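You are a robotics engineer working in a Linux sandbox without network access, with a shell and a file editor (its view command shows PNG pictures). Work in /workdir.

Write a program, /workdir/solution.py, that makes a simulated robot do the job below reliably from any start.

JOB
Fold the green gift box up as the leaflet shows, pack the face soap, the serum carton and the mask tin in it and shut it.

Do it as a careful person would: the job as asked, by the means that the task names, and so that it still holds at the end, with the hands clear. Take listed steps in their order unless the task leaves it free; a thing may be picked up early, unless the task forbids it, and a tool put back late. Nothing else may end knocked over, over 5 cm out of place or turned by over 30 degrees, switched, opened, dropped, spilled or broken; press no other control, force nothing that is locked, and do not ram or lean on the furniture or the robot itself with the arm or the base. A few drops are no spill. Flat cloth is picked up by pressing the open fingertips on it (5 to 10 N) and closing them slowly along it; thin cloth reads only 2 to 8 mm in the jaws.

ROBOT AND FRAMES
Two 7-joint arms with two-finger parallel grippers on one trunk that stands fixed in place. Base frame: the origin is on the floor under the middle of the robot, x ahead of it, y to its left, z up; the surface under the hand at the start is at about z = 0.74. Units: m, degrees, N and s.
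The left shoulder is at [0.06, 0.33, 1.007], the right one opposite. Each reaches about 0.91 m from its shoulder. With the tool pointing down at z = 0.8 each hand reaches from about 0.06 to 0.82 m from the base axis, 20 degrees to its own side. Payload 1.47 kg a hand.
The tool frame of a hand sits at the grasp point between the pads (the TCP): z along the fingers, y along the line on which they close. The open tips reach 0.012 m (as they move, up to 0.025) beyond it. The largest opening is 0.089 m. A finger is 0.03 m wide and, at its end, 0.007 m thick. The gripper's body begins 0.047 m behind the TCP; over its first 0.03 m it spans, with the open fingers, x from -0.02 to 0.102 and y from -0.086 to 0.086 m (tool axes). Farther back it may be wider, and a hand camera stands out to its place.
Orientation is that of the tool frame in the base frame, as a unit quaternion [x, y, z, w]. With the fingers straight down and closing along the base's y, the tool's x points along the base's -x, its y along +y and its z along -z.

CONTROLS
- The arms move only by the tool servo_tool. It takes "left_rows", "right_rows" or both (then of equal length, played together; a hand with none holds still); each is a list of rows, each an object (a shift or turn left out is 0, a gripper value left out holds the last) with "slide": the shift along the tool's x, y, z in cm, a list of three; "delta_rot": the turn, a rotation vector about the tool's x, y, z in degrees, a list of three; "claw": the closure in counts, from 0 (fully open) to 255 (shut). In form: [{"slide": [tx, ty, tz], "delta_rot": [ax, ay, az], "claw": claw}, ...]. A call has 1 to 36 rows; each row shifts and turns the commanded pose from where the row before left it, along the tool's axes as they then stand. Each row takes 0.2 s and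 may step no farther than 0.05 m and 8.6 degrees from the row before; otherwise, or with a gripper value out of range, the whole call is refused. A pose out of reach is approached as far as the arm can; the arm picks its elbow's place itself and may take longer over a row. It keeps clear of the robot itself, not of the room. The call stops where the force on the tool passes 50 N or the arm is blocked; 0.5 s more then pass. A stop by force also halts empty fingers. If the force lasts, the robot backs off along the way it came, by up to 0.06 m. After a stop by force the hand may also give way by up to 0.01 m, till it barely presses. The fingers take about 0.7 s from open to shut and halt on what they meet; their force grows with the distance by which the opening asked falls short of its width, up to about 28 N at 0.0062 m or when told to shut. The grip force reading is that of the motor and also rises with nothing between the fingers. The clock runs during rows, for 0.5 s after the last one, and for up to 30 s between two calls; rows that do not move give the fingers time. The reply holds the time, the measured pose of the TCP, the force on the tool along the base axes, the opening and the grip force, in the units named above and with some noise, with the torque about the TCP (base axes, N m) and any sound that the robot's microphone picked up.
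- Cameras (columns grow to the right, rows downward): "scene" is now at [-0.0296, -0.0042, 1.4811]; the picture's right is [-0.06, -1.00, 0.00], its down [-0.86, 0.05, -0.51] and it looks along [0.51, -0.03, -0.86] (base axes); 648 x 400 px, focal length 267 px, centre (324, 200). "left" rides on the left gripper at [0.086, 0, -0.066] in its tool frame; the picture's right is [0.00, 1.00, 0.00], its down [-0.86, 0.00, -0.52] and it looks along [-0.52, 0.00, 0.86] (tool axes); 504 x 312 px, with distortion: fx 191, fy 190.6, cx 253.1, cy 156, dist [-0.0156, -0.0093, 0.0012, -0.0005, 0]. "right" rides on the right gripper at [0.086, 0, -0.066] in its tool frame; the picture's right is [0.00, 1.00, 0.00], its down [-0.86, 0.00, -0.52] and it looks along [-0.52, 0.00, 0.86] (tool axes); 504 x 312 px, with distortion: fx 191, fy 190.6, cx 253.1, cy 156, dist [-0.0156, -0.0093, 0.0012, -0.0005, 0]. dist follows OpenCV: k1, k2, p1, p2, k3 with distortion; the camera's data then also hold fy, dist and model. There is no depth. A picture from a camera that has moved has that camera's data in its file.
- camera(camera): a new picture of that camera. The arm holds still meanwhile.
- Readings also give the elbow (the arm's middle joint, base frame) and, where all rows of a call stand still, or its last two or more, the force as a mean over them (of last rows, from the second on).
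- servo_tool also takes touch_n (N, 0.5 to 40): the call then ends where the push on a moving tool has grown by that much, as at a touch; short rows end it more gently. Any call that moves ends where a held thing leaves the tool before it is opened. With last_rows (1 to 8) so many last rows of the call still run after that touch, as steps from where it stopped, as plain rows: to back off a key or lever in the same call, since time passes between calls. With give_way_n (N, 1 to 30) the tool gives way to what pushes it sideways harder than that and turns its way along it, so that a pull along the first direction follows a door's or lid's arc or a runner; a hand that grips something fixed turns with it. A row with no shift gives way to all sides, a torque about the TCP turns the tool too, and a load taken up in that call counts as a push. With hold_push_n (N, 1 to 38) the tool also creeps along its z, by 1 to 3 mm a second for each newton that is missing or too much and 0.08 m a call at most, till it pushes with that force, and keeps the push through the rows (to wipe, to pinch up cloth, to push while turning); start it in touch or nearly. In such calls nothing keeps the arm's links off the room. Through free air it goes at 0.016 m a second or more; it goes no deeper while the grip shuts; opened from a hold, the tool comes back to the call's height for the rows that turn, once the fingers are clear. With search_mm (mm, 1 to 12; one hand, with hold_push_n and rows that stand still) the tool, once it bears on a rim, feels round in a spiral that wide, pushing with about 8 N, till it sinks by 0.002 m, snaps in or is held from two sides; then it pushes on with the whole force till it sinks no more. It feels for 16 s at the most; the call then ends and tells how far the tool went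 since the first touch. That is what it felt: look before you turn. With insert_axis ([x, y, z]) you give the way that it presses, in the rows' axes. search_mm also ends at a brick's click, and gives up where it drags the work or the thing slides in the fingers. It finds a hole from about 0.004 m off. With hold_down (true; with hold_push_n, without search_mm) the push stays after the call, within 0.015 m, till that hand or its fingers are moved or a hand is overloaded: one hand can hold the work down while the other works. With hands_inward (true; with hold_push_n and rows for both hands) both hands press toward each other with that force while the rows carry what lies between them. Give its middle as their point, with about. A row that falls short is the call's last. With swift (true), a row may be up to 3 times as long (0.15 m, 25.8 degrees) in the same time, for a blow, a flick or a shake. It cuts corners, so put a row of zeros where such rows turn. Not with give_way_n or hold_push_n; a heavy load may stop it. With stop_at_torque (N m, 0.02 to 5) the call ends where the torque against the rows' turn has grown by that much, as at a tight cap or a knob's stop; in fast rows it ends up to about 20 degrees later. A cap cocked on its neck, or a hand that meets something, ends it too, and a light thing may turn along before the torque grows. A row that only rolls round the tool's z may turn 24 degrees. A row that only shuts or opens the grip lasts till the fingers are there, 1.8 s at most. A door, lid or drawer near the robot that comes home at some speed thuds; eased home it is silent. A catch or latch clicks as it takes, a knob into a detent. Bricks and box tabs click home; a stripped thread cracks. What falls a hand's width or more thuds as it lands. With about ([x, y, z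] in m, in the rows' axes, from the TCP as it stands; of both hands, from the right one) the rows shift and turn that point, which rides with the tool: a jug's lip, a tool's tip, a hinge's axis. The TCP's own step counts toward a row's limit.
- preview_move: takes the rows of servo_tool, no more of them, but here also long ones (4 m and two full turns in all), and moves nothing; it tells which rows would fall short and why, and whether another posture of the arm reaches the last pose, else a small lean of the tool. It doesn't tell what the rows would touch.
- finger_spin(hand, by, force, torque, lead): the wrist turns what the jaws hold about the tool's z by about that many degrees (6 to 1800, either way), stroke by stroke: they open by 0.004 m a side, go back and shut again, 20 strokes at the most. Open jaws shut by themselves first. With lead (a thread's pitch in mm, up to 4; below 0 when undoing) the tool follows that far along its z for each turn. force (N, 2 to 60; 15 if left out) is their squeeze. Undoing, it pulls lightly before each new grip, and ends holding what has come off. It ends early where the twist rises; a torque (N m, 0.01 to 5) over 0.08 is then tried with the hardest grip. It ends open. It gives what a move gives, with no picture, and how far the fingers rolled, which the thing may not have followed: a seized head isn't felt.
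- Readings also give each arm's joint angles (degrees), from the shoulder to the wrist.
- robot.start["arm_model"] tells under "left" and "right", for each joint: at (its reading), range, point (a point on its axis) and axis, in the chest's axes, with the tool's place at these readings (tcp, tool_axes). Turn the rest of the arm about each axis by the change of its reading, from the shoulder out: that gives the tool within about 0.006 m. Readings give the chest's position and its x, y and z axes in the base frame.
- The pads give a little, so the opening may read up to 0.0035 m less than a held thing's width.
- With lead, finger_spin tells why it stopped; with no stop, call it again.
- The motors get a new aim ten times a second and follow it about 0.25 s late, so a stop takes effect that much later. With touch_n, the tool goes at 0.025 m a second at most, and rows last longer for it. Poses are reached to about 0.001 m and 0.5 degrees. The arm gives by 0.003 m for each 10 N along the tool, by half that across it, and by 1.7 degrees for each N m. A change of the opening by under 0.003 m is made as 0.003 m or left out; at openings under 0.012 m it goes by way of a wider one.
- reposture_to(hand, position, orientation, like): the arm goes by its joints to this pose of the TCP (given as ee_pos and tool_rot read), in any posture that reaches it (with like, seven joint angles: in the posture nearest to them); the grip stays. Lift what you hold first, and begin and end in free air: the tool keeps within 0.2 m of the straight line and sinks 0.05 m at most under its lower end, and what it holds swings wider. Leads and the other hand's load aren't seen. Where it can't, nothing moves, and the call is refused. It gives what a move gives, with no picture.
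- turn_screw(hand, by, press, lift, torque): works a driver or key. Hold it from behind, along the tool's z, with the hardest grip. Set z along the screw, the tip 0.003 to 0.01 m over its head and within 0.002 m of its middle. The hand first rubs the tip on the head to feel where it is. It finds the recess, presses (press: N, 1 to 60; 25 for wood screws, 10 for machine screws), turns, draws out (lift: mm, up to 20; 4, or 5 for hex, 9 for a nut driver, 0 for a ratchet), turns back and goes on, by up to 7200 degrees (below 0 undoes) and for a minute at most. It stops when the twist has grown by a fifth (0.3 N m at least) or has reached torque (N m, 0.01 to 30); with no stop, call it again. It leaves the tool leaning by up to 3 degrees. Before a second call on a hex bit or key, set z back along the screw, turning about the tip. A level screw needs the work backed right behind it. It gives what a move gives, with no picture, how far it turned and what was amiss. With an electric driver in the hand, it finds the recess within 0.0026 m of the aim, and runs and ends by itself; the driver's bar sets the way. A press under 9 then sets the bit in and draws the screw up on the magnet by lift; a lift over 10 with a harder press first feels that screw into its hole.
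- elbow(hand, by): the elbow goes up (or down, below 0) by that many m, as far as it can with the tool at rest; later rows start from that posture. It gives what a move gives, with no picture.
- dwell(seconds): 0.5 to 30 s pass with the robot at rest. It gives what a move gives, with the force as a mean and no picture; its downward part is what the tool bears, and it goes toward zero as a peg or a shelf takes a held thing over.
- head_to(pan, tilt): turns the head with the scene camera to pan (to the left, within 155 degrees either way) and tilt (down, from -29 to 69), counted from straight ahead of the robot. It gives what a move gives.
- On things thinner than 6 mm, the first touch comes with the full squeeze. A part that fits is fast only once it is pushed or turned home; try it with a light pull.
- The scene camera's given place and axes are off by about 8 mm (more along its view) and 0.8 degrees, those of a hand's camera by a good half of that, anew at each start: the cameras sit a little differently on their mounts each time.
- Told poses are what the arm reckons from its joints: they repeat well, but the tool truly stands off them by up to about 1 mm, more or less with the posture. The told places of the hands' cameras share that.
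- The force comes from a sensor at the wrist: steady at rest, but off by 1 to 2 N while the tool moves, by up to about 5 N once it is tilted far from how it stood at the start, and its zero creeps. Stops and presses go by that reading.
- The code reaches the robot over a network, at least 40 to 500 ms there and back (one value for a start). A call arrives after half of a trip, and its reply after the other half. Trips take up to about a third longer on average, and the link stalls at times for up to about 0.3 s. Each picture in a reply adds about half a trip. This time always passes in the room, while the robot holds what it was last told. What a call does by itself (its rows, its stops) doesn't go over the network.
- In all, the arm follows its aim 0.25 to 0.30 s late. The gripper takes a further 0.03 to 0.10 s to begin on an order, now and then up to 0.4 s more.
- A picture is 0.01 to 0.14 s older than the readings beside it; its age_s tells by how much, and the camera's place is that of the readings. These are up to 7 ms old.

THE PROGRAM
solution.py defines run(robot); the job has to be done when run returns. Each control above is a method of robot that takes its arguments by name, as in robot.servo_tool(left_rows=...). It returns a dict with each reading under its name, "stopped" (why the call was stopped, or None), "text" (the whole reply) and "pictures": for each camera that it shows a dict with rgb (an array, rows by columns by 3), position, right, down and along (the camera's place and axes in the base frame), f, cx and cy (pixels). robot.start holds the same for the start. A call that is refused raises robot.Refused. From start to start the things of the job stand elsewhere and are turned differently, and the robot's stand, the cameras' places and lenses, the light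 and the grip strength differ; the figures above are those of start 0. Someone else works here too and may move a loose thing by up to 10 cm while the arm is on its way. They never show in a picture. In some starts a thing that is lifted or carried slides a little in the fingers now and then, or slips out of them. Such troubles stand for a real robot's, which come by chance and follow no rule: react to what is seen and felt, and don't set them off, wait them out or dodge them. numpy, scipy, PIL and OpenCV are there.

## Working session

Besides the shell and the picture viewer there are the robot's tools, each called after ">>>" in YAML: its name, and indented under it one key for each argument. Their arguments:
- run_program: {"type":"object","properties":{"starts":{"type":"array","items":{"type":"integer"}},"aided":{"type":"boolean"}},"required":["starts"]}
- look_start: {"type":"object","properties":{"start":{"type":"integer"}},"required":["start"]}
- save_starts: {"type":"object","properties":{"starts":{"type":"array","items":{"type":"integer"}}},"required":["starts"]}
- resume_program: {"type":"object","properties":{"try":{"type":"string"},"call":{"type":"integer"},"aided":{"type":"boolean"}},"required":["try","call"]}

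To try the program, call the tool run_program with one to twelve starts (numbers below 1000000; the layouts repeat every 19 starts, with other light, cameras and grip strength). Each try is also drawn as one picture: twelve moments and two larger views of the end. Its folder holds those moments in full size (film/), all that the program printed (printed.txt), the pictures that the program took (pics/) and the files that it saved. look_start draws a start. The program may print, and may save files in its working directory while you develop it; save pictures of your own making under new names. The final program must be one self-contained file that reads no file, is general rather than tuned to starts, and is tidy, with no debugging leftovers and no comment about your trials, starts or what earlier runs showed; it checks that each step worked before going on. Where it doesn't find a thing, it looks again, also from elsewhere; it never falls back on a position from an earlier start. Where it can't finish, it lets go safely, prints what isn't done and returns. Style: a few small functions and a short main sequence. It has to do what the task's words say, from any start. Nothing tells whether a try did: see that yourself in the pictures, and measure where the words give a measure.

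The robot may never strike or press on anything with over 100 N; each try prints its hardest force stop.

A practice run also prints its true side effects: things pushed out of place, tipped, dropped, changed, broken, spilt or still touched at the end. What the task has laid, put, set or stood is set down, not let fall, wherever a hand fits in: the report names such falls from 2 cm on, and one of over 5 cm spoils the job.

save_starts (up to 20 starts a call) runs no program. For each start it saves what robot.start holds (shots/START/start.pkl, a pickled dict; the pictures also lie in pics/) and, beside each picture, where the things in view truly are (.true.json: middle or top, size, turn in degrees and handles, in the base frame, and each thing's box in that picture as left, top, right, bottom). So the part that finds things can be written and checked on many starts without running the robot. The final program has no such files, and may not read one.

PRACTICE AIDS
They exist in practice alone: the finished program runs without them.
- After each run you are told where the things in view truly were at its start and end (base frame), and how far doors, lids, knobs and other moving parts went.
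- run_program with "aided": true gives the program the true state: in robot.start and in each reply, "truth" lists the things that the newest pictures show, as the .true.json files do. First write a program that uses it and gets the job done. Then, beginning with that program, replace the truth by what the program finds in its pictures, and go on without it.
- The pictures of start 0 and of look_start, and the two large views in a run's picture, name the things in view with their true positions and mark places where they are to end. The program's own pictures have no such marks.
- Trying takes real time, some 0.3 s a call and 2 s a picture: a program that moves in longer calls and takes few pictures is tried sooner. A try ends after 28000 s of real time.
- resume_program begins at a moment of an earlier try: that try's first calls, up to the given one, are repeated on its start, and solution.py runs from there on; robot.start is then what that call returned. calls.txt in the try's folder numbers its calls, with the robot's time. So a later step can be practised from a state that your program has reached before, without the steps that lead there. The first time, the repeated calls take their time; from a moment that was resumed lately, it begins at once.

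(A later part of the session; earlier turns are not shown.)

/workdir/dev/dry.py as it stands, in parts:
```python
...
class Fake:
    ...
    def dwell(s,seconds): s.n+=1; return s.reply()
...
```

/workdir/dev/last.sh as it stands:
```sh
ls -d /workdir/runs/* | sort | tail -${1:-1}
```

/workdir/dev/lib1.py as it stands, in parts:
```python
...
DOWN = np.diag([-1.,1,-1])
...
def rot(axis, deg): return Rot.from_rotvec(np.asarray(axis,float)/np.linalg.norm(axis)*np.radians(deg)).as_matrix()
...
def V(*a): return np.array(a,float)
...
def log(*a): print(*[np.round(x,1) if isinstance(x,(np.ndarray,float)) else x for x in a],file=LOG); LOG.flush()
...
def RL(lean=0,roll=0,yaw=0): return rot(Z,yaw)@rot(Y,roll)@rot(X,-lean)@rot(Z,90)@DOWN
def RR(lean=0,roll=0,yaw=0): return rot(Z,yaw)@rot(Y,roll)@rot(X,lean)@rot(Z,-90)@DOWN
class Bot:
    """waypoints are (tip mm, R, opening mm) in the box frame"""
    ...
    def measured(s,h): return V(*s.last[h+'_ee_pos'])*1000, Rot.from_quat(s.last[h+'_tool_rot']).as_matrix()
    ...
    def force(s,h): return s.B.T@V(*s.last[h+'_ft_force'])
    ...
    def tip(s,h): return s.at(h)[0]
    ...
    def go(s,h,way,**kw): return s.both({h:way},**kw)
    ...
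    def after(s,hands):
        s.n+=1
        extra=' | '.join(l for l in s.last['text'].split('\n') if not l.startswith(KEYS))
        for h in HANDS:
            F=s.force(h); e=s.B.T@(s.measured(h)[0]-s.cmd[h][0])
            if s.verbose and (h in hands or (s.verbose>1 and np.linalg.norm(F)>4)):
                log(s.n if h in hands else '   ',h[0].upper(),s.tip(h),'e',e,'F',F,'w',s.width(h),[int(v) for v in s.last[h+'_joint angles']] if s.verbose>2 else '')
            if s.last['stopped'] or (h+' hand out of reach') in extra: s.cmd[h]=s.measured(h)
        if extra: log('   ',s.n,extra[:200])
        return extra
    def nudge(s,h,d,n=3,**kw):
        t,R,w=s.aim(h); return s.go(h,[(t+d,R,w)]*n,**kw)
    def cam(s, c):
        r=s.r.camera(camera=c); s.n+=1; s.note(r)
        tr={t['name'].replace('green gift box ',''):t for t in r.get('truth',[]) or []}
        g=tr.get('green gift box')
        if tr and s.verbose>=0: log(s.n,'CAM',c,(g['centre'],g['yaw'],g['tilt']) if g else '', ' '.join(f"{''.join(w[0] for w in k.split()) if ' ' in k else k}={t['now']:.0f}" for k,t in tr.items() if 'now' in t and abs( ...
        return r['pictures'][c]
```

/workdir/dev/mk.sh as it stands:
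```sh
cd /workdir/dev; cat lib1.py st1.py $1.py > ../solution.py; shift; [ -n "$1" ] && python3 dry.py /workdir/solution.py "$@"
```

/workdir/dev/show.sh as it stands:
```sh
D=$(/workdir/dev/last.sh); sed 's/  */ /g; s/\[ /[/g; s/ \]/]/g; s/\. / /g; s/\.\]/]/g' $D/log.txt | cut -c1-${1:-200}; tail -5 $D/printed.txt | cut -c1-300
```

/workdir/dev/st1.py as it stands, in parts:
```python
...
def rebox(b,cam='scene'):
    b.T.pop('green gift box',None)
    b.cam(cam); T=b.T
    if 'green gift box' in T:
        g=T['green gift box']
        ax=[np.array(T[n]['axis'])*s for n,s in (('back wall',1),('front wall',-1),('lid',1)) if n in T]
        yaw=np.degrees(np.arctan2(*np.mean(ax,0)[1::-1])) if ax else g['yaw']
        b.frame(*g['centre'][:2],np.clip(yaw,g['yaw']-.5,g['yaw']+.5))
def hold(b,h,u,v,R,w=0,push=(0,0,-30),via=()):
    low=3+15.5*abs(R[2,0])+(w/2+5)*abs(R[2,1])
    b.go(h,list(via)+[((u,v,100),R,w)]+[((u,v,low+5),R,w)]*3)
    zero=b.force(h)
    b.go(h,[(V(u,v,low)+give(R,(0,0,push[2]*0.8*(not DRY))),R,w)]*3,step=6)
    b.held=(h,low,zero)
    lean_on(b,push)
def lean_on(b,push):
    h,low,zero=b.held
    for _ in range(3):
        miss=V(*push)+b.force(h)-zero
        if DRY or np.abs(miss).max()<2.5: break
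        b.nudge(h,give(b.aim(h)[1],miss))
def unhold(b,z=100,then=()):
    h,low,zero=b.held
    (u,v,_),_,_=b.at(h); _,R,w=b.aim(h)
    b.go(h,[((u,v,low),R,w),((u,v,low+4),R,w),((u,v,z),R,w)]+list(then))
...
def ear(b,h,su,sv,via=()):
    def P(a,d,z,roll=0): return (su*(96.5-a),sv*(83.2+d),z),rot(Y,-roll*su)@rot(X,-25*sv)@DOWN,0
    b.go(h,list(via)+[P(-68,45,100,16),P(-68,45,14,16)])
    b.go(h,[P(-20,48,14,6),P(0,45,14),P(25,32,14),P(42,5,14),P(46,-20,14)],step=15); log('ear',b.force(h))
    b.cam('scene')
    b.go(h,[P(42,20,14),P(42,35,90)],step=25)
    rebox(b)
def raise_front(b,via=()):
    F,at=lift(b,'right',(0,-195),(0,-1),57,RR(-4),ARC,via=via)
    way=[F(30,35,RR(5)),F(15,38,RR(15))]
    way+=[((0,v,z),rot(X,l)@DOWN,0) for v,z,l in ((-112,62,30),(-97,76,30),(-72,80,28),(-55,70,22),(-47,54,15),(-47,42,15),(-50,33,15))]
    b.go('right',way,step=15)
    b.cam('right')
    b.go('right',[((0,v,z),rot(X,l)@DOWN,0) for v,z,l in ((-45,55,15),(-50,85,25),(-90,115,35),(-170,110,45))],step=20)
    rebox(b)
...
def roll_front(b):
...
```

>>> run_program:
  starts: [0]
  aided: true

```text
start 0: the program ran to its end; ended at 173 s after 84 calls; force stops 1, the hardest at 50 N; side effects: giftbox is still touched; picture: runs/026_start0/film.png
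truly, at the start (base frame, m): green gift box middle [0.404, 0.169, 0.741], turned 0.0 degrees; face soap middle [0.313, -0.203, 0.754], turned -78.0 degrees; green gift box inside top [0.404, 0.171, 0.743], turned 0.0 degrees; serum carton middle [0.398, -0.194, 0.755], turned -89.0 degrees; mask tin middle [0.482, -0.184, 0.754], turned -84.0 degrees; gift box leaflet middle [0.73, 0.128, 0.873], turned -95.0 degrees; green gift box right side middle [0.526, 0.168, 0.741], turned to 0.0 degrees (shut 90.0, open 0.0); green gift box right back ear middle [0.527, 0.28, 0.741], turned to 0.0 degrees (shut 90.0, open 0.0); green gift box right front ear middle [0.525, 0.056, 0.741], turned to -0.0 degrees (shut 90.0, open 0.0); green gift box back wall middle [0.405, 0.281, 0.741], turned to -0.0 degrees (shut 90.0, open 0.0); white goods tray middle [0.398, -0.194, 0.745], turned -84.0 degrees; green gift box right lid wing middle [0.518, 0.391, 0.741], turned to 0.0 degrees (shut 90.0, open 0.0); green gift box front wall middle [0.403, 0.057, 0.741], turned to -0.0 degrees (shut 90.0, open 0.0); green gift box lid middle [0.406, 0.388, 0.741], turned to 0.0 degrees (shut 90.0, open 0.0); green gift box wall top middle [0.403, 0.028, 0.741], turned to -0.0 degrees (shut 90.0, open 0.0); towel middle [0.622, -0.438, 0.761], its own corners [[0.533, -0.406, 0.743], [0.656, -0.481, 0.743], [0.767, -0.458, 0.743], [0.54, -0.37, 0.743]], 26% lying open
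truly, at the end (base frame, m): green gift box middle [0.406, 0.182, 0.741], turned 0.0 degrees; face soap middle [0.313, -0.203, 0.754], turned -78.0 degrees; green gift box inside top [0.406, 0.183, 0.743], turned 0.0 degrees; serum carton middle [0.398, -0.194, 0.755], turned -89.0 degrees; mask tin middle [0.482, -0.184, 0.754], turned -84.0 degrees; green gift box back wall middle [0.406, 0.294, 0.741], turned to 0.0 degrees (shut 90.0, open 0.0); green gift box inner wall middle [0.405, 0.057, 0.809], turned to 40.2 degrees (shut 90.0, open 0.0); green gift box right back ear middle [0.483, 0.276, 0.773], turned to 67.4 degrees (shut 90.0, open 0.0); green gift box left back ear middle [0.329, 0.276, 0.772], turned to 66.9 degrees (shut 90.0, open 0.0); green gift box wall top middle [0.405, 0.058, 0.781], turned to 6.7 degrees (shut 90.0, open 0.0); green gift box front wall middle [0.405, 0.077, 0.76], turned to 46.0 degrees (shut 90.0, open 0.0); green gift box left front ear middle [0.33, 0.091, 0.773], turned to 74.4 degrees (shut 90.0, open 0.0); green gift box right front ear middle [0.48, 0.09, 0.773], turned to 74.2 degrees (shut 90.0, open 0.0); green gift box right side middle [0.508, 0.181, 0.766], turned to 76.2 degrees (shut 90.0, open 0.0); green gift box left side middle [0.303, 0.182, 0.766], turned to 76.5 degrees (shut 90.0, open 0.0); green gift box lid middle [0.406, 0.401, 0.741], turned to -0.0 degrees (shut 90.0, open 0.0)
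truly, parts that move: green gift box right side turns from 90 (shut) to 0 (open) degrees: 0 at the start, 0 to 158.9 on the way, 76.2 at the end; green gift box right back ear turns from 90 (shut) to 0 (open) degrees: 0 at the start, -69 to 132.1 on the way, 67.4 at the end; green gift box right front ear turns from 90 (shut) to 0 (open) degrees: -0 at the start, -71.9 to 130.3 on the way, 74.2 at the end; green gift box back wall turns from 90 (shut) to 0 (open) degrees: -0 at the start, -0 to 0.4 on the way, 0 at the end; green gift box right lid wing turns from 90 (shut) to 0 (open) degrees: 0 at the start, 0 to 0 on the way, 0 at the end; green gift box front wall turns from 90 (shut) to 0 (open) degrees: -0 at the start, -0 to 90.3 on the way, 46 at the end; green gift box lid turns from 90 (shut) to 0 (open) degrees: 0 at the start, -0.4 to 0 on the way, -0 at the end; green gift box wall top turns from 90 (shut) to 0 (open) degrees: -0 at the start, -0 to 14.1 on the way, 6.7 at the end
```

```bash
cd /workdir/dev; sh show.sh
```

```text
1 CAM scene ([0.404, 0.169, 0.741], 0.0, 0) 
 engaged [51 -0.4] d -0.7 c 11.9 z -1.7
 lifted [44.1 25.7] [-11.1 -1.7 1]
[-36.3 16.8] [-12.2 -7 16.9]
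15 CAM scene ([0.405, 0.17, 0.741], 0.0, 0) ls=92 lfe=-35 lbe=-39
18 CAM scene ([0.404, 0.17, 0.741], -1.0, 0) lfe=-35
 engaged [51 1.4] d -1.7 c 10.9 z -3.0
 lifted [41.7 30] [9.2 0.7 0.7]
[-35.7 21.4] [7.7 -0.4 20.5]
32 CAM scene ([0.403, 0.171, 0.741], 0.0, 0) ls=92 rs=92 lfe=-35 rbe=-37 rfe=-38 lbe=-39
ear [-0.9 0.2 0.3]
40 CAM scene ([0.404, 0.17, 0.741], 0.0, 0) rbe=132 rs=91 ls=92 lfe=-35 rfe=-38
42 CAM scene ([0.404, 0.17, 0.741], 0.0, 0) rbe=68 ls=92 rs=88 lfe=-35 rfe=-38
ear [0.3 0.6 -0.5]
45 CAM scene ([0.404, 0.17, 0.741], 0.0, 0) lbe=131 ls=91 rs=88 lfe=-35 rbe=68 rfe=-38
47 CAM scene ([0.404, 0.17, 0.741], 0.0, 0) lbe=67 ls=88 rs=88 lfe=-35 rfe=-38 rbe=68
ear [-0.1 -0.7 -0.6]
57 CAM scene ([0.404, 0.17, 0.741], 0.0, 0) rfe=130 rbe=68 lbe=67 rs=91 ls=88 lfe=-35
59 CAM scene ([0.404, 0.17, 0.741], 0.0, 0) rbe=68 lbe=67 rfe=67 rs=88 ls=88 lfe=-35
ear [0.4 -0.7 -0.8]
62 CAM scene ([0.404, 0.17, 0.741], 0.0, 0) lfe=132 rbe=68 lbe=67 ls=91 rs=88 rfe=67
64 CAM scene ([0.404, 0.169, 0.741], 0.0, 0) rbe=68 lbe=67 lfe=68 rs=88 ls=88 rfe=67
65 R [-0.4 -218.5 7] e [-0.4 -0.1 0.9] F [0 0 0] w 0.0 
66 R [-0.9 -218.4 1] e [-1 -0 1.4] F [0 0.6 0.7] w 0.0 
67 R [-0.9 -218.5 0.9] e [-0.9 -0.1 2.8] F [-2.6 -0.9 5.2] w 0.0 
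68 R [0.1 -207.7 1] e [0.1 -9.5 2.1] F [-4 -18 13.1] w 0.0 
 engaged [57 -0.3] d -2.7 c 9.9 z -2.2
69 R [-0.1 -200 31.3] e [0 -7.8 -1.1] F [-1.1 -12.6 3] w 0.0 
 lifted [49.3 30] [-1.1 -12.6 3]
70 R [3.2 -45.6 62.3] e [3 4.2 29.2] F [-0.8 -1.4 3.2] w 0.0 
 70 stopped in row 26 (right hand): the force on the tool passed its limit at 50 N (the readings are from after the stop); the commanded pose is now the measured one
71 CAM right ([0.405, 0.171, 0.741], 0.0, 0) iw=77 wt=11 fw=90 rbe=68 lbe=67 rfe=91 lfe=92 rs=78 ls=78
72 R [-0.2 -171.2 108.5] e [-0.2 -1.2 -1.5] F [0 -0.1 -1.4] w 0.0 
73 CAM scene ([0.405, 0.171, 0.741], 0.0, 0) rbe=68 lbe=67 iw=40 wt=6 rs=78 ls=78 fw=46 lfe=76 rfe=76
74 R [1.1 -127.7 52.3] e [1.1 -1.4 -2] F [0.4 0.5 -1.4] w 74.0 
75 R [0.1 -66 50.8] e [0.1 -2.5 -2.6] F [0 -2.8 -1] w 74.8 
76 CAM right ([0.405, 0.176, 0.741], 0.0, 0) iw=40 wt=6 fw=69 lfe=83 rfe=83 rbe=68 lbe=67 rs=76 ls=77
77 R [0.3 -67.5 32.6] e [0.2 -1.5 -2.3] F [-0.8 -0.1 -0.3] w 55.6 
78 CAM right ([0.406, 0.18, 0.741], 0.0, 0) wt=7 fw=56 iw=43 lfe=79 rfe=79 rbe=67 lbe=67 rs=76 ls=77
79 R [0.5 -74 28.6] e [0.4 -2.4 -0.1] F [-3 -7.4 9.4] w 32.8 
80 CAM right ([0.406, 0.182, 0.741], 0.0, 0) wt=1 iw=38 fw=68 lfe=83 rfe=83 rbe=67 lbe=67 rs=76 ls=77
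81 R [0.5 -80.3 30.7] e [0.4 2.5 3.3] F [0.1 4 8.1] w 24.0 
82 CAM right ([0.406, 0.182, 0.741], 0.0, 0) wt=11 iw=31 fw=76 lfe=86 rfe=85 rbe=67 lbe=67 rs=76 ls=77
83 R [0.1 -84.9 97.8] e [0.1 -1.7 -2.1] F [-0.3 0.1 0.1] w 29.9 
84 CAM scene ([0.406, 0.182, 0.741], 0.0, 0) iw=40 rbe=67 lbe=67 wt=7 fw=46 lfe=74 rfe=74 rs=76 ls=76
```

```bash
cd /workdir/dev
python3 - <<'E'
s=open('st1.py').read()
a=s.index("    b.go(h,[P(-20,48,14,6)")
e=s.index("def raise_front(")
s=s[:a]+'''    b.go(h,[P(-20,48,14,6),P(0,45,14),P(25,32,14),P(42,5,14),P(46,-20,14),P(42,-33,14),P(32,-37,14),P(32,-37,14)],step=15); log('ear',b.force(h))
    b.r.dwell(seconds=2); b.n+=1
    b.cam('scene')
    b.go(h,[P(46,-25,14),P(44,0,14),P(42,25,14),P(42,35,90)],step=25)
    rebox(b)
'''+s[e:]
open('st1.py','w').write(s)
E
cat > e19.py <<'E'
def run(robot):
    b = Bot(robot); rebox(b); b.verbose=0
    b.held=('right',12,np.zeros(3))
    b.go('left',[((130,130,120),DOWN,0)])
    unhold(b,z=20)
    hold(b,'right',0,-50,RR(35),push=(0,0,-15))
    ear(b,'left',1,1)
    ear(b,'left',-1,1)
    b.go('left',[((0,200,130),RL(20),0)])
    unhold(b,then=[((0,-150,130),RR(20),0)])
    hold(b,'left',0,55,RL(35),push=(0,-4,-30))
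    ear(b,'right',1,-1)
    ear(b,'right',-1,-1)
    b.verbose=1
    raise_front(b,via=[((0,-200,120),RR(10),0)])
    roll_front(b)
E
sh mk.sh e19; sed -n 28,36p ../runs/026_start0/calls.txt | cut -c1-150
```

```text
28 66.0 s servo_tool
29 70.4 s servo_tool
30 75.1 s dwell
31 78.4 s servo_tool
32 78.6 s camera
33 80.2 s servo_tool
34 81.5 s servo_tool
35 83.9 s servo_tool
36 85.4 s servo_tool
```

>>> resume_program:
  try: "026_start0"
  call: 32
  aided: true

```text
start 0: the program ran to its end; ended at 193 s after 59 calls; force stops 1, the hardest at 50 N; side effects: giftbox is still touched; picture: runs/027_start0/film.png
truly, at the start (base frame, m): green gift box middle [0.404, 0.169, 0.741], turned 0.0 degrees; face soap middle [0.313, -0.203, 0.754], turned -78.0 degrees; green gift box inside top [0.404, 0.171, 0.743], turned 0.0 degrees; serum carton middle [0.398, -0.194, 0.755], turned -89.0 degrees; mask tin middle [0.482, -0.184, 0.754], turned -84.0 degrees; gift box leaflet middle [0.73, 0.128, 0.873], turned -95.0 degrees; green gift box right side middle [0.526, 0.168, 0.741], turned to 0.0 degrees (shut 90.0, open 0.0); green gift box right back ear middle [0.527, 0.28, 0.741], turned to 0.0 degrees (shut 90.0, open 0.0); green gift box right front ear middle [0.525, 0.056, 0.741], turned to -0.0 degrees (shut 90.0, open 0.0); green gift box back wall middle [0.405, 0.281, 0.741], turned to -0.0 degrees (shut 90.0, open 0.0); white goods tray middle [0.398, -0.194, 0.745], turned -84.0 degrees; green gift box right lid wing middle [0.518, 0.391, 0.741], turned to 0.0 degrees (shut 90.0, open 0.0); green gift box front wall middle [0.403, 0.057, 0.741], turned to -0.0 degrees (shut 90.0, open 0.0); green gift box lid middle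 [0.406, 0.388, 0.741], turned to 0.0 degrees (shut 90.0, open 0.0); green gift box wall top middle [0.403, 0.028, 0.741], turned to -0.0 degrees (shut 90.0, open 0.0); towel middle [0.622, -0.438, 0.761], its own corners [[0.533, -0.406, 0.743], [0.656, -0.481, 0.743], [0.767, -0.458, 0.743], [0.54, -0.37, 0.743]], 26% lying open
truly, at the end (base frame, m): green gift box middle [0.381, 0.258, 0.741], turned -11.0 degrees; face soap middle [0.313, -0.203, 0.754], turned -78.0 degrees; green gift box inside top [0.381, 0.259, 0.743], turned -11.0 degrees; serum carton middle [0.398, -0.194, 0.755], turned -89.0 degrees; mask tin middle [0.482, -0.184, 0.754], turned -84.0 degrees; green gift box right side middle [0.477, 0.239, 0.767], turned to 85.8 degrees (shut 90.0, open 0.0); green gift box front wall middle [0.359, 0.147, 0.742], turned to 0.2 degrees (shut 90.0, open 0.0); green gift box right back ear middle [0.466, 0.327, 0.769], turned to 87.1 degrees (shut 90.0, open 0.0); green gift box right front ear middle [0.444, 0.134, 0.768], turned to 27.1 degrees (shut 90.0, open 0.0); green gift box left front ear middle [0.298, 0.19, 0.768], turned to 91.8 degrees (shut 90.0, open 0.0); green gift box left side middle [0.285, 0.276, 0.767], turned to 87.1 degrees (shut 90.0, open 0.0); green gift box wall top middle [0.354, 0.119, 0.742], turned to 0.8 degrees (shut 90.0, open 0.0); green gift box back wall middle [0.402, 0.368, 0.741], turned to 0.0 degrees (shut 90.0, open 0.0); green gift box left back ear middle [0.329, 0.353, 0.768], turned to 89.4 degrees (shut 90.0, open 0.0); green gift box inner wall middle [0.349, 0.091, 0.743], turned to 1.0 degrees (shut 90.0, open 0.0); green gift box lid middle [0.422, 0.473, 0.741], turned to -0.0 degrees (shut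 90.0, open 0.0)
truly, parts that move: green gift box right side turns from 90 (shut) to 0 (open) degrees: 0 at the start, 0 to 158.9 on the way, 85.8 at the end; green gift box right back ear turns from 90 (shut) to 0 (open) degrees: 0 at the start, -69 to 154.9 on the way, 87.1 at the end; green gift box right front ear turns from 90 (shut) to 0 (open) degrees: -0 at the start, -71.9 to 27.1 on the way, 27.1 at the end; green gift box back wall turns from 90 (shut) to 0 (open) degrees: -0 at the start, -0 to 0.3 on the way, 0 at the end; green gift box right lid wing turns from 90 (shut) to 0 (open) degrees: 0 at the start, 0 to 0.1 on the way, 0.1 at the end; green gift box front wall turns from 90 (shut) to 0 (open) degrees: -0 at the start, -0 to 0.2 on the way, 0.2 at the end; green gift box lid turns from 90 (shut) to 0 (open) degrees: 0 at the start, -0.3 to 0 on the way, -0 at the end; green gift box wall top turns from 90 (shut) to 0 (open) degrees: -0 at the start, -0 to 0.8 on the way, 0.8 at the end
```

```bash
cd /workdir/dev; sh show.sh
```

```text
1 CAM scene ([0.403, 0.171, 0.741], 0.0, 0) ls=92 rs=92 lfe=-35 rbe=-37 rfe=-38 lbe=-39
ear [-0.5 0.3 -0.5]
10 CAM scene ([0.406, 0.168, 0.741], 0.0, 0) rbe=155 rs=87 ls=92 lfe=-35 rfe=-38
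12 CAM scene ([0.406, 0.168, 0.741], 0.0, 0) rbe=88 ls=92 lfe=-35 rs=87 rfe=-38
ear [0.7 -0.2 0.1]
16 CAM scene ([0.406, 0.168, 0.741], 0.0, 0) lbe=159 ls=87 rs=87 lfe=-35 rfe=-38 rbe=88
18 CAM scene ([0.406, 0.168, 0.741], 0.0, 0) lbe=90 ls=87 rs=87 lfe=-35 rfe=-38 rbe=88
 27 stopped in row 9 (left hand): the force on the tool passed its limit at 50 N (the readings are from after the stop); the commanded pose is now the measured one
ear [0.7 -0.7 -0.6]
29 CAM scene ([0.397, 0.162, 0.741], -6.0, 0) rfe=5 lbe=90 rbe=88 ls=87 rs=88
31 CAM scene ([0.369, 0.216, 0.741], -9.0, 0) rbe=87 rs=92 rfe=27 lbe=90 ls=87 lfe=-35
ear [0.2 0.1 -0.7]
35 CAM scene ([0.369, 0.217, 0.741], -9.0, 0) lfe=162 ls=87 rbe=87 rs=92 lbe=90 rfe=27
37 CAM scene ([0.369, 0.217, 0.741], -9.0, 0) rbe=87 rs=92 lfe=92 lbe=90 ls=87 rfe=27
38 R [-1.7 -216.8 6.5] e [-1.7 1.7 0.4] F [-0.3 0.2 0.1] w 0.0 
39 R [-1.6 -216.6 0.8] e [-1.5 2 1.2] F [-0.5 0.1 1.9] w 0.0 
40 R [-1.2 -197.9 1.1] e [-1.2 0 1.7] F [0.1 -4.9 5.1] w 0.0 
41 R [-0.6 -187.9 1] e [-0.6 -0.2 1.6] F [0.2 -6.4 7.5] w 0.0 
42 R [-0.6 -178.9 1.1] e [-0.6 -0.2 1.7] F [-0.2 -6 7.5] w 0.0 
43 R [-0.3 -170.1 0.8] e [-0.3 -0.8 1.4] F [-0 -6.9 8.2] w 0.0 
 engaged [57 -0.4] d -40.3 c 1.0 z -1.7
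44 R [-1.8 -157.5 33.2] e [-1.8 1.4 0.3] F [-0.3 0.1 0] w 0.0 
 lifted [44.3 32] [0 -0.1 -0.1]
45 R [-2 -47.9 32.7] e [-2 2.1 -0.3] F [-0.4 0.1 -0.3] w 0.0 
46 CAM right ([0.38, 0.258, 0.741], -11.0, 0) wt=1 lfe=92 rs=86 iw=1 rfe=27 rbe=87 ls=87 lbe=89
47 R [-1.6 -168.2 110.1] e [-1.5 1.8 0.1] F [0.6 0.4 -1.1] w 0.0 
48 CAM scene ([0.38, 0.258, 0.741], -11.0, 0) rs=86 rbe=87 rfe=27 lfe=92 ls=87 wt=1 iw=1 lbe=89
49 R [-0.8 -124.8 54] e [-0.8 1.4 -0.3] F [0.2 0.6 -1.4] w 74.0 
50 R [-1.5 -61.9 52.8] e [-1.5 1.3 -0.5] F [0.1 0.4 -1.8] w 74.0 
51 CAM right ([0.38, 0.257, 0.741], -11.0, 0) rs=86 lfe=92 wt=1 rfe=27 rbe=87 iw=1 ls=87 lbe=89
52 R [-1.5 -63.9 35.1] e [-1.5 2.2 0.1] F [-0.3 -0.1 -1.1] w 55.9 
53 CAM right ([0.38, 0.257, 0.741], -11.0, 0) lfe=92 rs=86 wt=1 rfe=27 iw=1 rbe=87 ls=87 lbe=89
54 R [-2 -70.2 28.8] e [-1.9 1.5 -0] F [-0.1 0.1 -0.6] w 34.0 
55 CAM right ([0.38, 0.257, 0.741], -11.0, 0) lfe=92 rs=86 wt=1 rfe=27 iw=1 rbe=87 ls=87 lbe=89
56 R [-2.6 -81.6 28.4] e [-2.7 1.7 0.4] F [-3.1 0.3 0.6] w 0.0 
57 CAM right ([0.381, 0.258, 0.741], -11.0, 0) lfe=92 rs=86 wt=1 rfe=27 iw=1 rbe=87 ls=87 lbe=89
58 R [-1.5 -82.2 99.5] e [-1.5 1.1 -0.4] F [-0.4 0.4 0.2] w 29.9 
59 CAM scene ([0.381, 0.258, 0.741], -11.0, 0) rs=86 rbe=87 rfe=27 lfe=92 ls=87 wt=1 lbe=89 iw=1
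```

```bash
cd /workdir/runs/027_start0; ls film pics; sed -n 50,64p calls.txt
```

```text
film:
00_0s.png
01_18s.png
02_39s.png
03_62s.png
04_79s.png
05_91s.png
06_107s.png
07_122s.png
08_140s.png
09_153s.png
10_179s.png
11_193s.png

pics:
044_scene.json
044_scene.png
045_scene.json
045_scene.png
057_scene.json
057_scene.png
059_scene.json
059_scene.png
064_scene.json
064_scene.png
066_scene.json
066_scene.png
079_scene.json
079_scene.png
081_scene.json
081_scene.png
086_scene.json
086_scene.png
088_scene.json
088_scene.png
099_right.json
099_right.png
101_scene.json
101_scene.png
104_right.json
104_right.png
106_right.json
106_right.png
108_right.json
108_right.png
111_right.json
111_right.png
113_scene.json
113_scene.png
50 113.2 s camera
51 116.5 s servo_tool
52 118.8 s servo_tool
53 121.5 s servo_tool
54 123.3 s servo_tool
55 124.6 s servo_tool
56 126.0 s servo_tool
57 127.4 s servo_tool
58 131.3 s servo_tool
59 133.8 s servo_tool
60 136.4 s dwell
61 136.6 s camera
62 139.9 s servo_tool
63 140.1 s camera
64 143.3 s servo_tool
```

```bash
cd /workdir/runs/027_start0; python3 - <<'E'
from PIL import Image
ims=[Image.open('pics/079_scene.png').crop((190,110,400,280)).resize((630,510),Image.BICUBIC),Image.open('film/08_140s.png')]
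print(ims[1].size)
b=ims[1]; b=b.resize((int(b.width*510/b.height),510))
o=Image.new('RGB',(630+b.width,510)); o.paste(ims[0],(0,0)); o.paste(b,(630,0)); o.save('/workdir/tmp/a.png')
E
```

```text
(640, 400)
```

View /workdir/tmp/a.png

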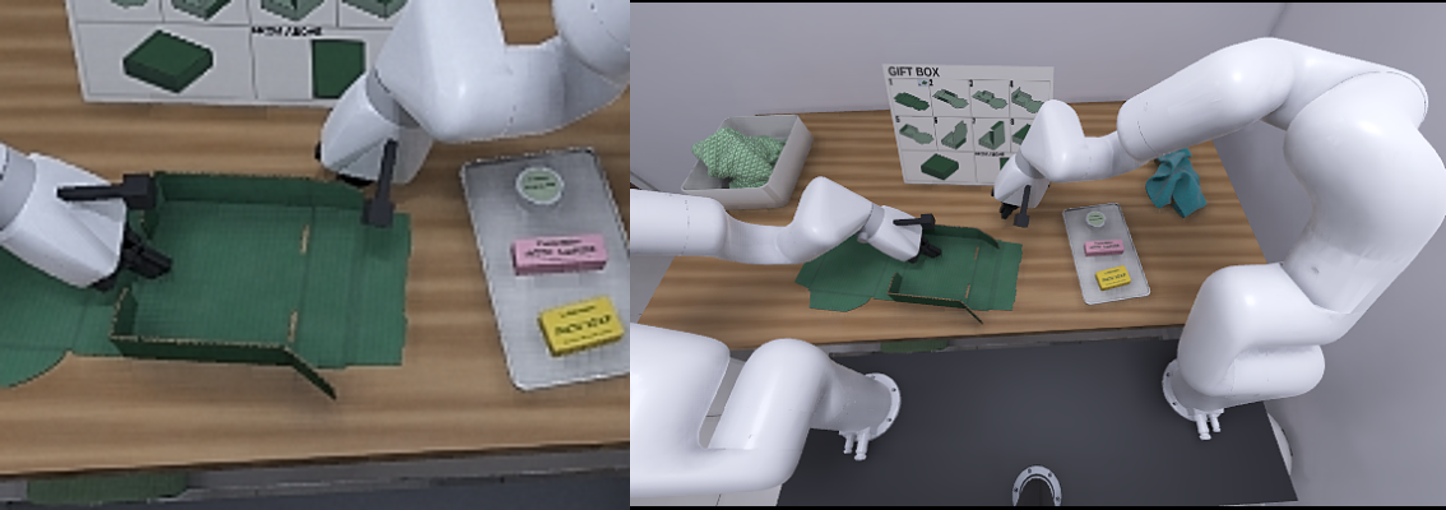

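```bash
cd /workdir/dev; python3 - <<'E'
s=open('st1.py').read()
s=s.replace("""    b.go(h,[P(-20,48,14,6),P(0,45,14),P(25,32,14),P(42,5,14),P(46,-20,14),P(42,-33,14),P(32,-37,14),P(32,-37,14)],step=15); log('ear',b.force(h))""",
"""    b.go(h,[P(-25,48,14,6)],step=15)
    ok=b.go(h,[P(0,45,14),P(25,32,14)],step=15,touch_n=6); log('ear',ok,b.tip(h),b.force(h))
    b.go(h,[P(42,5,14),P(46,-20,14),P(42,-33,14),P(32,-37,14),P(32,-37,14)],step=15)""")
s=s.replace("b.r.dwell(seconds=2); b.n+=1","b.r.dwell(seconds=1.5); b.n+=1")
open('st1.py','w').write(s)
E
cat > e19.py <<'E'
def run(robot):
    b = Bot(robot); rebox(b); b.verbose=0
    b.held=('right',12,np.zeros(3))
    b.go('left',[((0,200,130),RL(20),0)])
    unhold(b,then=[((0,-150,130),RR(20),0)])
    hold(b,'left',0,55,RL(35),push=(0,0,-8))
    ear(b,'right',1,-1)
    ear(b,'right',-1,-1)
    lean_on(b,(0,-4,-30))
    b.verbose=1
    raise_front(b,via=[((0,-200,120),RR(10),0)])
    roll_front(b)
E
sh mk.sh e19
```

```text
(no output)
```

>>> resume_program:
  try: "027_start0"
  call: 50
  aided: true

```text
start 0: the program ran to its end; ended at 193 s after 43 calls; force stops 2, the hardest at 50 N; side effects: giftbox is still touched; picture: runs/028_start0/film.png
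truly, at the start (base frame, m): green gift box middle [0.404, 0.169, 0.741], turned 0.0 degrees; face soap middle [0.313, -0.203, 0.754], turned -78.0 degrees; green gift box inside top [0.404, 0.171, 0.743], turned 0.0 degrees; serum carton middle [0.398, -0.194, 0.755], turned -89.0 degrees; mask tin middle [0.482, -0.184, 0.754], turned -84.0 degrees; gift box leaflet middle [0.73, 0.128, 0.873], turned -95.0 degrees; green gift box right side middle [0.526, 0.168, 0.741], turned to 0.0 degrees (shut 90.0, open 0.0); green gift box right back ear middle [0.527, 0.28, 0.741], turned to 0.0 degrees (shut 90.0, open 0.0); green gift box right front ear middle [0.525, 0.056, 0.741], turned to -0.0 degrees (shut 90.0, open 0.0); green gift box back wall middle [0.405, 0.281, 0.741], turned to -0.0 degrees (shut 90.0, open 0.0); white goods tray middle [0.398, -0.194, 0.745], turned -84.0 degrees; green gift box right lid wing middle [0.518, 0.391, 0.741], turned to 0.0 degrees (shut 90.0, open 0.0); green gift box front wall middle [0.403, 0.057, 0.741], turned to -0.0 degrees (shut 90.0, open 0.0); green gift box lid middle [0.406, 0.388, 0.741], turned to 0.0 degrees (shut 90.0, open 0.0); green gift box wall top middle [0.403, 0.028, 0.741], turned to -0.0 degrees (shut 90.0, open 0.0); towel middle [0.622, -0.438, 0.761], its own corners [[0.533, -0.406, 0.743], [0.656, -0.481, 0.743], [0.767, -0.458, 0.743], [0.54, -0.37, 0.743]], 26% lying open
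truly, at the end (base frame, m): green gift box middle [0.419, 0.255, 0.741], turned -3.0 degrees; face soap middle [0.313, -0.203, 0.754], turned -78.0 degrees; green gift box inside top [0.419, 0.257, 0.743], turned -3.0 degrees; serum carton middle [0.398, -0.194, 0.755], turned -89.0 degrees; mask tin middle [0.482, -0.184, 0.754], turned -84.0 degrees; green gift box left side middle [0.324, 0.26, 0.767], turned to 91.9 degrees (shut 90.0, open 0.0); green gift box front wall middle [0.413, 0.143, 0.742], turned to 0.3 degrees (shut 90.0, open 0.0); green gift box inner wall middle [0.41, 0.096, 0.765], turned to 18.5 degrees (shut 90.0, open 0.0); green gift box right side middle [0.515, 0.25, 0.767], turned to 90.5 degrees (shut 90.0, open 0.0); green gift box left back ear middle [0.357, 0.342, 0.766], turned to 89.3 degrees (shut 90.0, open 0.0); green gift box wall top middle [0.411, 0.115, 0.744], turned to 32.4 degrees (shut 90.0, open 0.0); green gift box left front ear middle [0.315, 0.148, 0.767], turned to -5.6 degrees (shut 90.0, open 0.0); green gift box right back ear middle [0.492, 0.336, 0.767], turned to 86.9 degrees (shut 90.0, open 0.0); green gift box back wall middle [0.426, 0.367, 0.741], turned to 0.0 degrees (shut 90.0, open 0.0); green gift box right front ear middle [0.517, 0.138, 0.767], turned to -16.5 degrees (shut 90.0, open 0.0); green gift box lid middle [0.432, 0.474, 0.741], turned to -0.0 degrees (shut 90.0, open 0.0)
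truly, parts that move: green gift box right side turns from 90 (shut) to 0 (open) degrees: 0 at the start, 0 to 91.8 on the way, 90.5 at the end; green gift box right back ear turns from 90 (shut) to 0 (open) degrees: 0 at the start, -37.1 to 154.9 on the way, 86.9 at the end; green gift box right front ear turns from 90 (shut) to 0 (open) degrees: -0 at the start, -38.5 to -0 on the way, -16.5 at the end; green gift box back wall turns from 90 (shut) to 0 (open) degrees: -0 at the start, -0 to 0.2 on the way, 0 at the end; green gift box right lid wing turns from 90 (shut) to 0 (open) degrees: 0 at the start, 0 to 0 on the way, 0 at the end; green gift box front wall turns from 90 (shut) to 0 (open) degrees: -0 at the start, -0 to 4.5 on the way, 0.3 at the end; green gift box lid turns from 90 (shut) to 0 (open) degrees: 0 at the start, -0.2 to 0 on the way, -0 at the end; green gift box wall top turns from 90 (shut) to 0 (open) degrees: -0 at the start, -0 to 53.5 on the way, 32.4 at the end
```

```bash
cd /workdir/dev; sh show.sh
```

```text
1 CAM scene ([0.406, 0.168, 0.741], 0.0, 0) lbe=90 ls=87 rs=87 lfe=-35 rfe=-38 rbe=88
 6 stopped in row 16 (right hand): the force on the tool passed its limit at 50 N (the readings are from after the stop); the commanded pose is now the measured one
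ear True [71.5 -114.5 13.1] [0.4 -0.1 -0.6]
11 CAM scene ([0.363, 0.189, 0.741], -15.0, 0) rbe=88 rs=90 rfe=-16 lbe=90 ls=87
13 CAM scene ([0.362, 0.189, 0.741], -16.0, 0) rbe=88 rs=90 rfe=-16 lbe=90 ls=87
ear True [-71 -114.1 13.6] [-0.4 -0 -0.8]
19 CAM scene ([0.414, 0.195, 0.741], -4.0, 0) ls=92 lbe=90 rbe=87 rs=90 rfe=-16
21 CAM scene ([0.414, 0.195, 0.741], -4.0, 0) lbe=90 rbe=87 ls=92 rs=90 rfe=-16
25 R [-0.2 -217.9 7.4] e [-0.2 0.6 1.3] F [-0.2 0.3 0.3] w 0.0 
26 R [-0.6 -217.6 0.9] e [-0.6 0.9 1.3] F [-0.4 0.3 1.4] w 0.0 
27 R [0.9 -207.9 1] e [1.2 -9.5 1.8] F [-4.3 -19.3 13.8] w 0.0 
 engaged [57 -0.5] d -2.5 c 10.1 z -1.9
28 R [0.8 -200.3 31.1] e [1 -7.8 -1.6] F [0.5 -12.8 3.4] w 0.0 
 lifted [49.4 29.7] [0.7 -13.1 3.1]
29 R [0.5 -49.1 32.2] e [0.6 1 -0.8] F [-0.1 0.2 -0.3] w 0.0 
30 CAM right ([0.415, 0.196, 0.741], -3.0, 0) lbe=90 fw=1 rbe=87 ls=92 wt=32 iw=18 rs=90 lfe=-6 rfe=-16
31 R [-0.2 -169 110.6] e [-0.3 1.1 0.7] F [0.1 0.4 -1.5] w 0.0 
32 CAM scene ([0.415, 0.196, 0.741], -3.0, 0) lbe=90 rbe=87 ls=92 iw=18 rs=90 wt=32 fw=1 lfe=-6 rfe=-16
33 R [0.8 -151.5 69.8] e [0.8 -26.6 16.7] F [0.1 0.4 -0.8] w 68.3 
 33 stopped in row 3 (right hand): the force on the tool passed its limit at 50 N (the readings are from after the stop); the commanded pose is now the measured one
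34 R [-0.6 -62.3 51.7] e [-0.6 -0.3 -0.6] F [0.5 -2.1 -2.8] w 69.2 
35 CAM right ([0.418, 0.257, 0.742], -3.0, 0) iw=24 wt=48 fw=4 ls=92 lfe=-6 rs=90 rfe=-16 lbe=89 rbe=87
36 R [-1 -66.2 34.9] e [-1 -0.2 -0.2] F [-0.1 -0.1 -1.6] w 55.9 
37 CAM right ([0.418, 0.259, 0.741], -3.0, 0) iw=19 wt=34 fw=2 ls=92 lfe=-6 rs=90 rfe=-16 lbe=89 rbe=87
38 R [-0.4 -71.3 29.2] e [-0.5 0.2 0.3] F [0 -0.7 -1.1] w 34.8 
39 CAM right ([0.419, 0.26, 0.741], -3.0, 0) iw=22 wt=39 fw=4 ls=92 lfe=-6 rs=90 rfe=-16 lbe=89 rbe=87
40 R [-0.4 -82.4 27.9] e [-0.3 0.5 0.1] F [-0.6 2.4 0.9] w 2.7 
41 CAM right ([0.419, 0.255, 0.741], -3.0, 0) iw=32 wt=54 fw=3 ls=92 lfe=-6 rs=90 rfe=-16 lbe=89 rbe=87
42 R [-0.8 -84.2 100.1] e [-0.8 -1.1 0.2] F [-0.3 0.2 -0.2] w 29.9 
43 CAM scene ([0.419, 0.255, 0.741], -3.0, 0) ls=92 iw=18 rs=90 lbe=89 wt=32 lfe=-6 rbe=87 rfe=-16
```

```bash
cd /workdir/dev; cat > e19.py <<'E'
def run(robot):
    b = Bot(robot); rebox(b); b.verbose=2
    b.held=('right',12,np.zeros(3))
    b.go('left',[((0,200,130),RL(20),0)]); b.cam('scene')
    unhold(b,then=[((0,-150,130),RR(20),0)]); b.cam('scene')
    hold(b,'left',0,55,RL(35),push=(0,0,-8)); b.cam('scene')
    su,sv,h=1,-1,'right'
    def P(a,d,z,roll=0): return (su*(96.5-a),sv*(83.2+d),z),rot(Y,-roll*su)@rot(X,-25*sv)@DOWN,0
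    b.go(h,[P(-68,45,100,16),P(-68,45,50,16)]); b.cam('scene')
    for p in [P(-68,45,35,16),P(-68,45,25,16),P(-68,45,14,16),P(-45,48,14,10),P(-25,48,14,6),P(-18,48,14,4),P(-14,48,14,4),P(-10,48,14,2),P(-5,48,14,2),P(0,45,14),P(12,38,14),P(25,32,14)]:
        if not b.go(h,[p]): break
        b.cam('right')
    b.cam('scene')
E
sh mk.sh e19
```

```text
(no output)
```

>>> resume_program:
  try: "027_start0"
  call: 50
  aided: true

```text
start 0: the program ran to its end; ended at 144 s after 35 calls; force stops 0; side effects: giftbox is still touched; giftbox front is still touched; giftbox right front ear is still touched; picture: runs/029_start0/film.png
truly, at the start (base frame, m): green gift box middle [0.404, 0.169, 0.741], turned 0.0 degrees; face soap middle [0.313, -0.203, 0.754], turned -78.0 degrees; green gift box inside top [0.404, 0.171, 0.743], turned 0.0 degrees; serum carton middle [0.398, -0.194, 0.755], turned -89.0 degrees; mask tin middle [0.482, -0.184, 0.754], turned -84.0 degrees; gift box leaflet middle [0.73, 0.128, 0.873], turned -95.0 degrees; green gift box right side middle [0.526, 0.168, 0.741], turned to 0.0 degrees (shut 90.0, open 0.0); green gift box right back ear middle [0.527, 0.28, 0.741], turned to 0.0 degrees (shut 90.0, open 0.0); green gift box right front ear middle [0.525, 0.056, 0.741], turned to -0.0 degrees (shut 90.0, open 0.0); green gift box back wall middle [0.405, 0.281, 0.741], turned to -0.0 degrees (shut 90.0, open 0.0); white goods tray middle [0.398, -0.194, 0.745], turned -84.0 degrees; green gift box right lid wing middle [0.518, 0.391, 0.741], turned to 0.0 degrees (shut 90.0, open 0.0); green gift box front wall middle [0.403, 0.057, 0.741], turned to -0.0 degrees (shut 90.0, open 0.0); green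 gift box lid middle [0.406, 0.388, 0.741], turned to 0.0 degrees (shut 90.0, open 0.0); green gift box wall top middle [0.403, 0.028, 0.741], turned to -0.0 degrees (shut 90.0, open 0.0); towel middle [0.622, -0.438, 0.761], its own corners [[0.533, -0.406, 0.743], [0.656, -0.481, 0.743], [0.767, -0.458, 0.743], [0.54, -0.37, 0.743]], 26% lying open
truly, at the end (base frame, m): green gift box middle [0.388, 0.174, 0.741], turned -9.0 degrees; face soap middle [0.313, -0.203, 0.754], turned -78.0 degrees; green gift box inside top [0.388, 0.176, 0.743], turned -9.0 degrees; serum carton middle [0.398, -0.194, 0.755], turned -89.0 degrees; mask tin middle [0.482, -0.184, 0.754], turned -84.0 degrees; green gift box right front ear middle [0.465, 0.048, 0.767], turned to 2.9 degrees (shut 90.0, open 0.0); green gift box back wall middle [0.406, 0.285, 0.741], turned to 0.0 degrees (shut 90.0, open 0.0); green gift box right back ear middle [0.469, 0.247, 0.768], turned to 87.5 degrees (shut 90.0, open 0.0); green gift box left back ear middle [0.333, 0.267, 0.768], turned to 89.9 degrees (shut 90.0, open 0.0); green gift box right side middle [0.484, 0.159, 0.767], turned to 88.5 degrees (shut 90.0, open 0.0); green gift box front wall middle [0.371, 0.063, 0.741], turned to -0.0 degrees (shut 90.0, open 0.0); green gift box wall top middle [0.366, 0.035, 0.741], turned to 0.2 degrees (shut 90.0, open 0.0); green gift box inner wall middle [0.362, 0.007, 0.742], turned to -0.0 degrees (shut 90.0, open 0.0); green gift box left side middle [0.292, 0.19, 0.767], turned to 87.1 degrees (shut 90.0, open 0.0); green gift box lid middle [0.422, 0.391, 0.742], turned to -0.0 degrees (shut 90.0, open 0.0); green gift box right lid wing middle [0.533, 0.377, 0.742], turned to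 0.0 degrees (shut 90.0, open 0.0)
truly, parts that move: green gift box right side turns from 90 (shut) to 0 (open) degrees: 0 at the start, 0 to 88.5 on the way, 88.5 at the end; green gift box right back ear turns from 90 (shut) to 0 (open) degrees: 0 at the start, 0 to 87.7 on the way, 87.5 at the end; green gift box right front ear turns from 90 (shut) to 0 (open) degrees: -0 at the start, -38.4 to 2.9 on the way, 2.9 at the end; green gift box back wall turns from 90 (shut) to 0 (open) degrees: -0 at the start, -0 to 0.1 on the way, 0 at the end; green gift box right lid wing turns from 90 (shut) to 0 (open) degrees: 0 at the start, 0 to 0 on the way, 0 at the end; green gift box front wall turns from 90 (shut) to 0 (open) degrees: -0 at the start, -0 to 0.1 on the way, -0 at the end; green gift box lid turns from 90 (shut) to 0 (open) degrees: 0 at the start, 0 to 0 on the way, -0 at the end; green gift box wall top turns from 90 (shut) to 0 (open) degrees: -0 at the start, -0 to 0.2 on the way, 0.2 at the end
```

```bash
cd /workdir/dev; sh show.sh
```

```text
1 CAM scene ([0.406, 0.168, 0.741], 0.0, 0) lbe=90 ls=87 rs=87 lfe=-35 rfe=-38 rbe=88
2 L [0.1 200.4 130] e [0.1 0.3 -0] F [-0.3 0.2 -0.5] w 0.0 
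 R [-0.5 -53.9 10.6] e [0 0 0] F [0.1 -0.6 32.8] w 0.0 
3 CAM scene ([0.406, 0.168, 0.741], 0.0, 0) ls=87 rs=87 lfe=-35 rfe=-38 lbe=90 rbe=88
4 R [-4.9 -152.7 112.1] e [-4.7 -2.2 -17.7] F [0.1 0.2 -0.9] w 0.0 
5 CAM scene ([0.403, 0.166, 0.741], 0.0, 0) lfe=-35 rfe=-38 rbe=88
6 L [0.8 54.5 16.3] e [0.7 -0.5 -0.6] F [-0.2 -0.4 -0.2] w 0.0 
7 L [0.5 55.5 11.2] e [0.5 -0.6 2.1] F [-1 -1.2 6] w 0.0 
8 CAM scene ([0.403, 0.166, 0.741], 0.0, 0) rbe=88 lbe=90 rs=87 ls=87 lfe=-35 rfe=-38
 L [0.5 55.7 11.2] e [0.5 -0.4 2.1] F [-1.3 -0.6 6.5] w 0.0 
9 R [158.5 -131 30] e [-5.7 -2.3 -19.6] F [-0.2 0.5 -0.4] w 0.0 
10 CAM scene ([0.403, 0.166, 0.741], 0.0, 0) rfe=-38 rbe=88 lbe=90 rs=87 ls=87
 L [0.5 55.7 11.2] e [0.5 -0.4 2.1] F [-1.3 -1 6.3] w 0.0 
11 R [157.9 -131.1 14.6] e [-6.3 -2.4 -20] F [-0.2 0.3 -1] w 0.0 
12 CAM right ([0.403, 0.166, 0.741], 0.0, 0) rfe=-38 rbe=88 lbe=90 rs=87 ls=87
 L [0.5 55.7 11.2] e [0.5 -0.4 2.1] F [-0.8 -1.1 5.9] w 0.0 
13 R [158.6 -132.3 5.5] e [-5.6 -3.6 -19.1] F [-0.5 -0.3 1.3] w 0.0 
14 CAM right ([0.403, 0.166, 0.741], 0.0, 0) rfe=-38 rbe=88 lbe=90 rs=87 ls=87
 L [0.5 55.7 11.4] e [0.5 -0.4 2.2] F [-0.3 -1.4 5.3] w 0.0 
15 R [158.9 -131.9 5.3] e [-5.3 -3.3 -8.4] F [-6.6 -3.9 17.8] w 0.0 
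16 CAM right ([0.403, 0.166, 0.741], 0.0, 0) rfe=-38 rbe=88 lbe=90 rs=87 ls=87
 L [0.6 56.3 11.2] e [0.5 0.1 2.1] F [-1.4 -0.1 6.6] w 0.0 
17 R [144.4 -135.7 4.5] e [2.7 -4.1 -9.4] F [7.8 -0.5 10.4] w 0.0 
18 CAM right ([0.403, 0.166, 0.741], 0.0, 0) rfe=-36 rbe=88 lbe=90 rs=87 ls=87
 L [0.6 56.3 11.2] e [0.5 0.2 2.1] F [-1.6 0.7 6.3] w 0.0 
19 R [123.6 -136.3 3.4] e [1.9 -4.7 -10.5] F [6.8 -0.4 9.2] w 0.0 
20 CAM right ([0.403, 0.166, 0.741], 0.0, 0) rfe=-10 rbe=88 lbe=90 rs=88 ls=87
 L [0.5 56.3 11.2] e [0.5 0.2 2.1] F [-1.6 0.8 6.4] w 0.0 
21 R [116 -135.5 3] e [1.4 -3.9 -10.9] F [6 -0.3 9.7] w 0.0 
22 CAM right ([0.403, 0.166, 0.741], 0.0, 0) rfe=-4 rbe=88 lbe=90 rs=88 ls=87
 L [0.5 56.2 11.2] e [0.5 0.1 2.1] F [-2 0.8 7.4] w 0.0 
23 R [111.9 -135.9 2.6] e [1.4 -4.3 -11.3] F [6.3 -0.4 9.4] w 0.0 
24 CAM right ([0.403, 0.166, 0.741], 0.0, 0) rbe=88 lbe=90 rs=88 ls=87
 L [0.5 56.2 11.2] e [0.5 0.1 2.1] F [-1.6 0.8 6.8] w 0.0 
25 R [107.4 -136.1 2.2] e [0.8 -4.6 -11.7] F [6.3 -0.1 8.1] w 0.0 
26 CAM right ([0.402, 0.166, 0.741], 0.0, 0) rfe=2 rbe=88 lbe=90 rs=88 ls=87
 L [0.4 55.9 11.2] e [0.4 -0.2 2.1] F [-1.6 0 6.9] w 0.0 
27 R [103.3 -136.3 2.3] e [1.6 -4.7 -11.6] F [6.7 -0.6 9] w 0.0 
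28 CAM right ([0.401, 0.166, 0.741], -1.0, 0) rfe=2 rbe=88 lbe=90 rs=88 ls=87
 L [0.2 56.2 11.2] e [0.2 0.1 2.1] F [-2.7 1.5 7.1] w 0.0 
29 R [98.9 -134.7 2] e [2.4 -6 -11.8] F [6.3 -2.8 8.8] w 0.0 
30 CAM right ([0.399, 0.166, 0.741], -3.0, 0) rfe=1 rbe=88 lbe=90 rs=88 ls=87
 L [0.5 57 10.9] e [0.4 0.8 1.8] F [-1.9 1.7 6.9] w 0.0 
31 R [87.3 -128.9 1.7] e [2.8 -7.2 -12.1] F [6.6 -4.3 9.3] w 0.0 
32 CAM right ([0.394, 0.168, 0.741], -6.0, 0) rfe=2 rbe=88 lbe=90 rs=88 ls=87
 L [0.9 57.4 11] e [0.8 1.2 1.9] F [-1.7 2.3 6.6] w 0.0 
33 R [74.6 -123 1.8] e [3 -7.3 -12] F [6.2 -4.6 9.8] w 0.0 
34 CAM right ([0.388, 0.174, 0.741], -9.0, 0) rfe=3 rbe=88 lbe=90 rs=88 ls=87
35 CAM scene ([0.388, 0.174, 0.741], -9.0, 0) rfe=3 rbe=88 lbe=90 rs=88 ls=87
```

```bash
cd /workdir/dev
python3 - <<'E'
s=open('lib1.py').read()
s=s.replace("""            if s.last['stopped'] or (h+' hand out of reach') in extra: s.cmd[h]=s.measured(h)
""","""            if s.last['stopped'] or (h+' hand out of reach') in extra: s.cmd[h]=s.measured(h)
            elif np.linalg.norm(F)<2 and np.linalg.norm(e)>6: s.cmd[h]=s.measured(h); log('   RESYNC',h,e)
""")
open('lib1.py','w').write(s)
s=open('st1.py').read()
s=s.replace("""    b.go(h,[P(-25,48,14,6)],step=15)
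    ok=b.go(h,[P(0,45,14),P(25,32,14)],step=15,touch_n=6); log('ear',ok,b.tip(h),b.force(h))
    b.go(h,[P(42,5,14),""","""    b.go(h,[P(-20,48,14,6),P(0,45,14),P(25,32,14),P(42,5,14),""")
open('st1.py','w').write(s)
E
cat > e19.py <<'E'
def run(robot):
    b = Bot(robot); rebox(b); b.verbose=0
    b.held=('right',12,np.zeros(3))
    b.go('left',[((0,200,130),RL(20),0)])
    b.nudge('right',V(4,2,22))
    b.go('right',[((0,-50,100),RR(35),0),((0,-150,130),RR(20),0)]); rebox(b)
    hold(b,'left',0,55,RL(35),push=(0,0,-15))
    ear(b,'right',1,-1)
    ear(b,'right',-1,-1)
    lean_on(b,(0,-4,-30))
    b.verbose=1
    raise_front(b,via=[((0,-200,120),RR(10),0)])
    roll_front(b)
E
sh mk.sh e19
```

```text
(no output)
```

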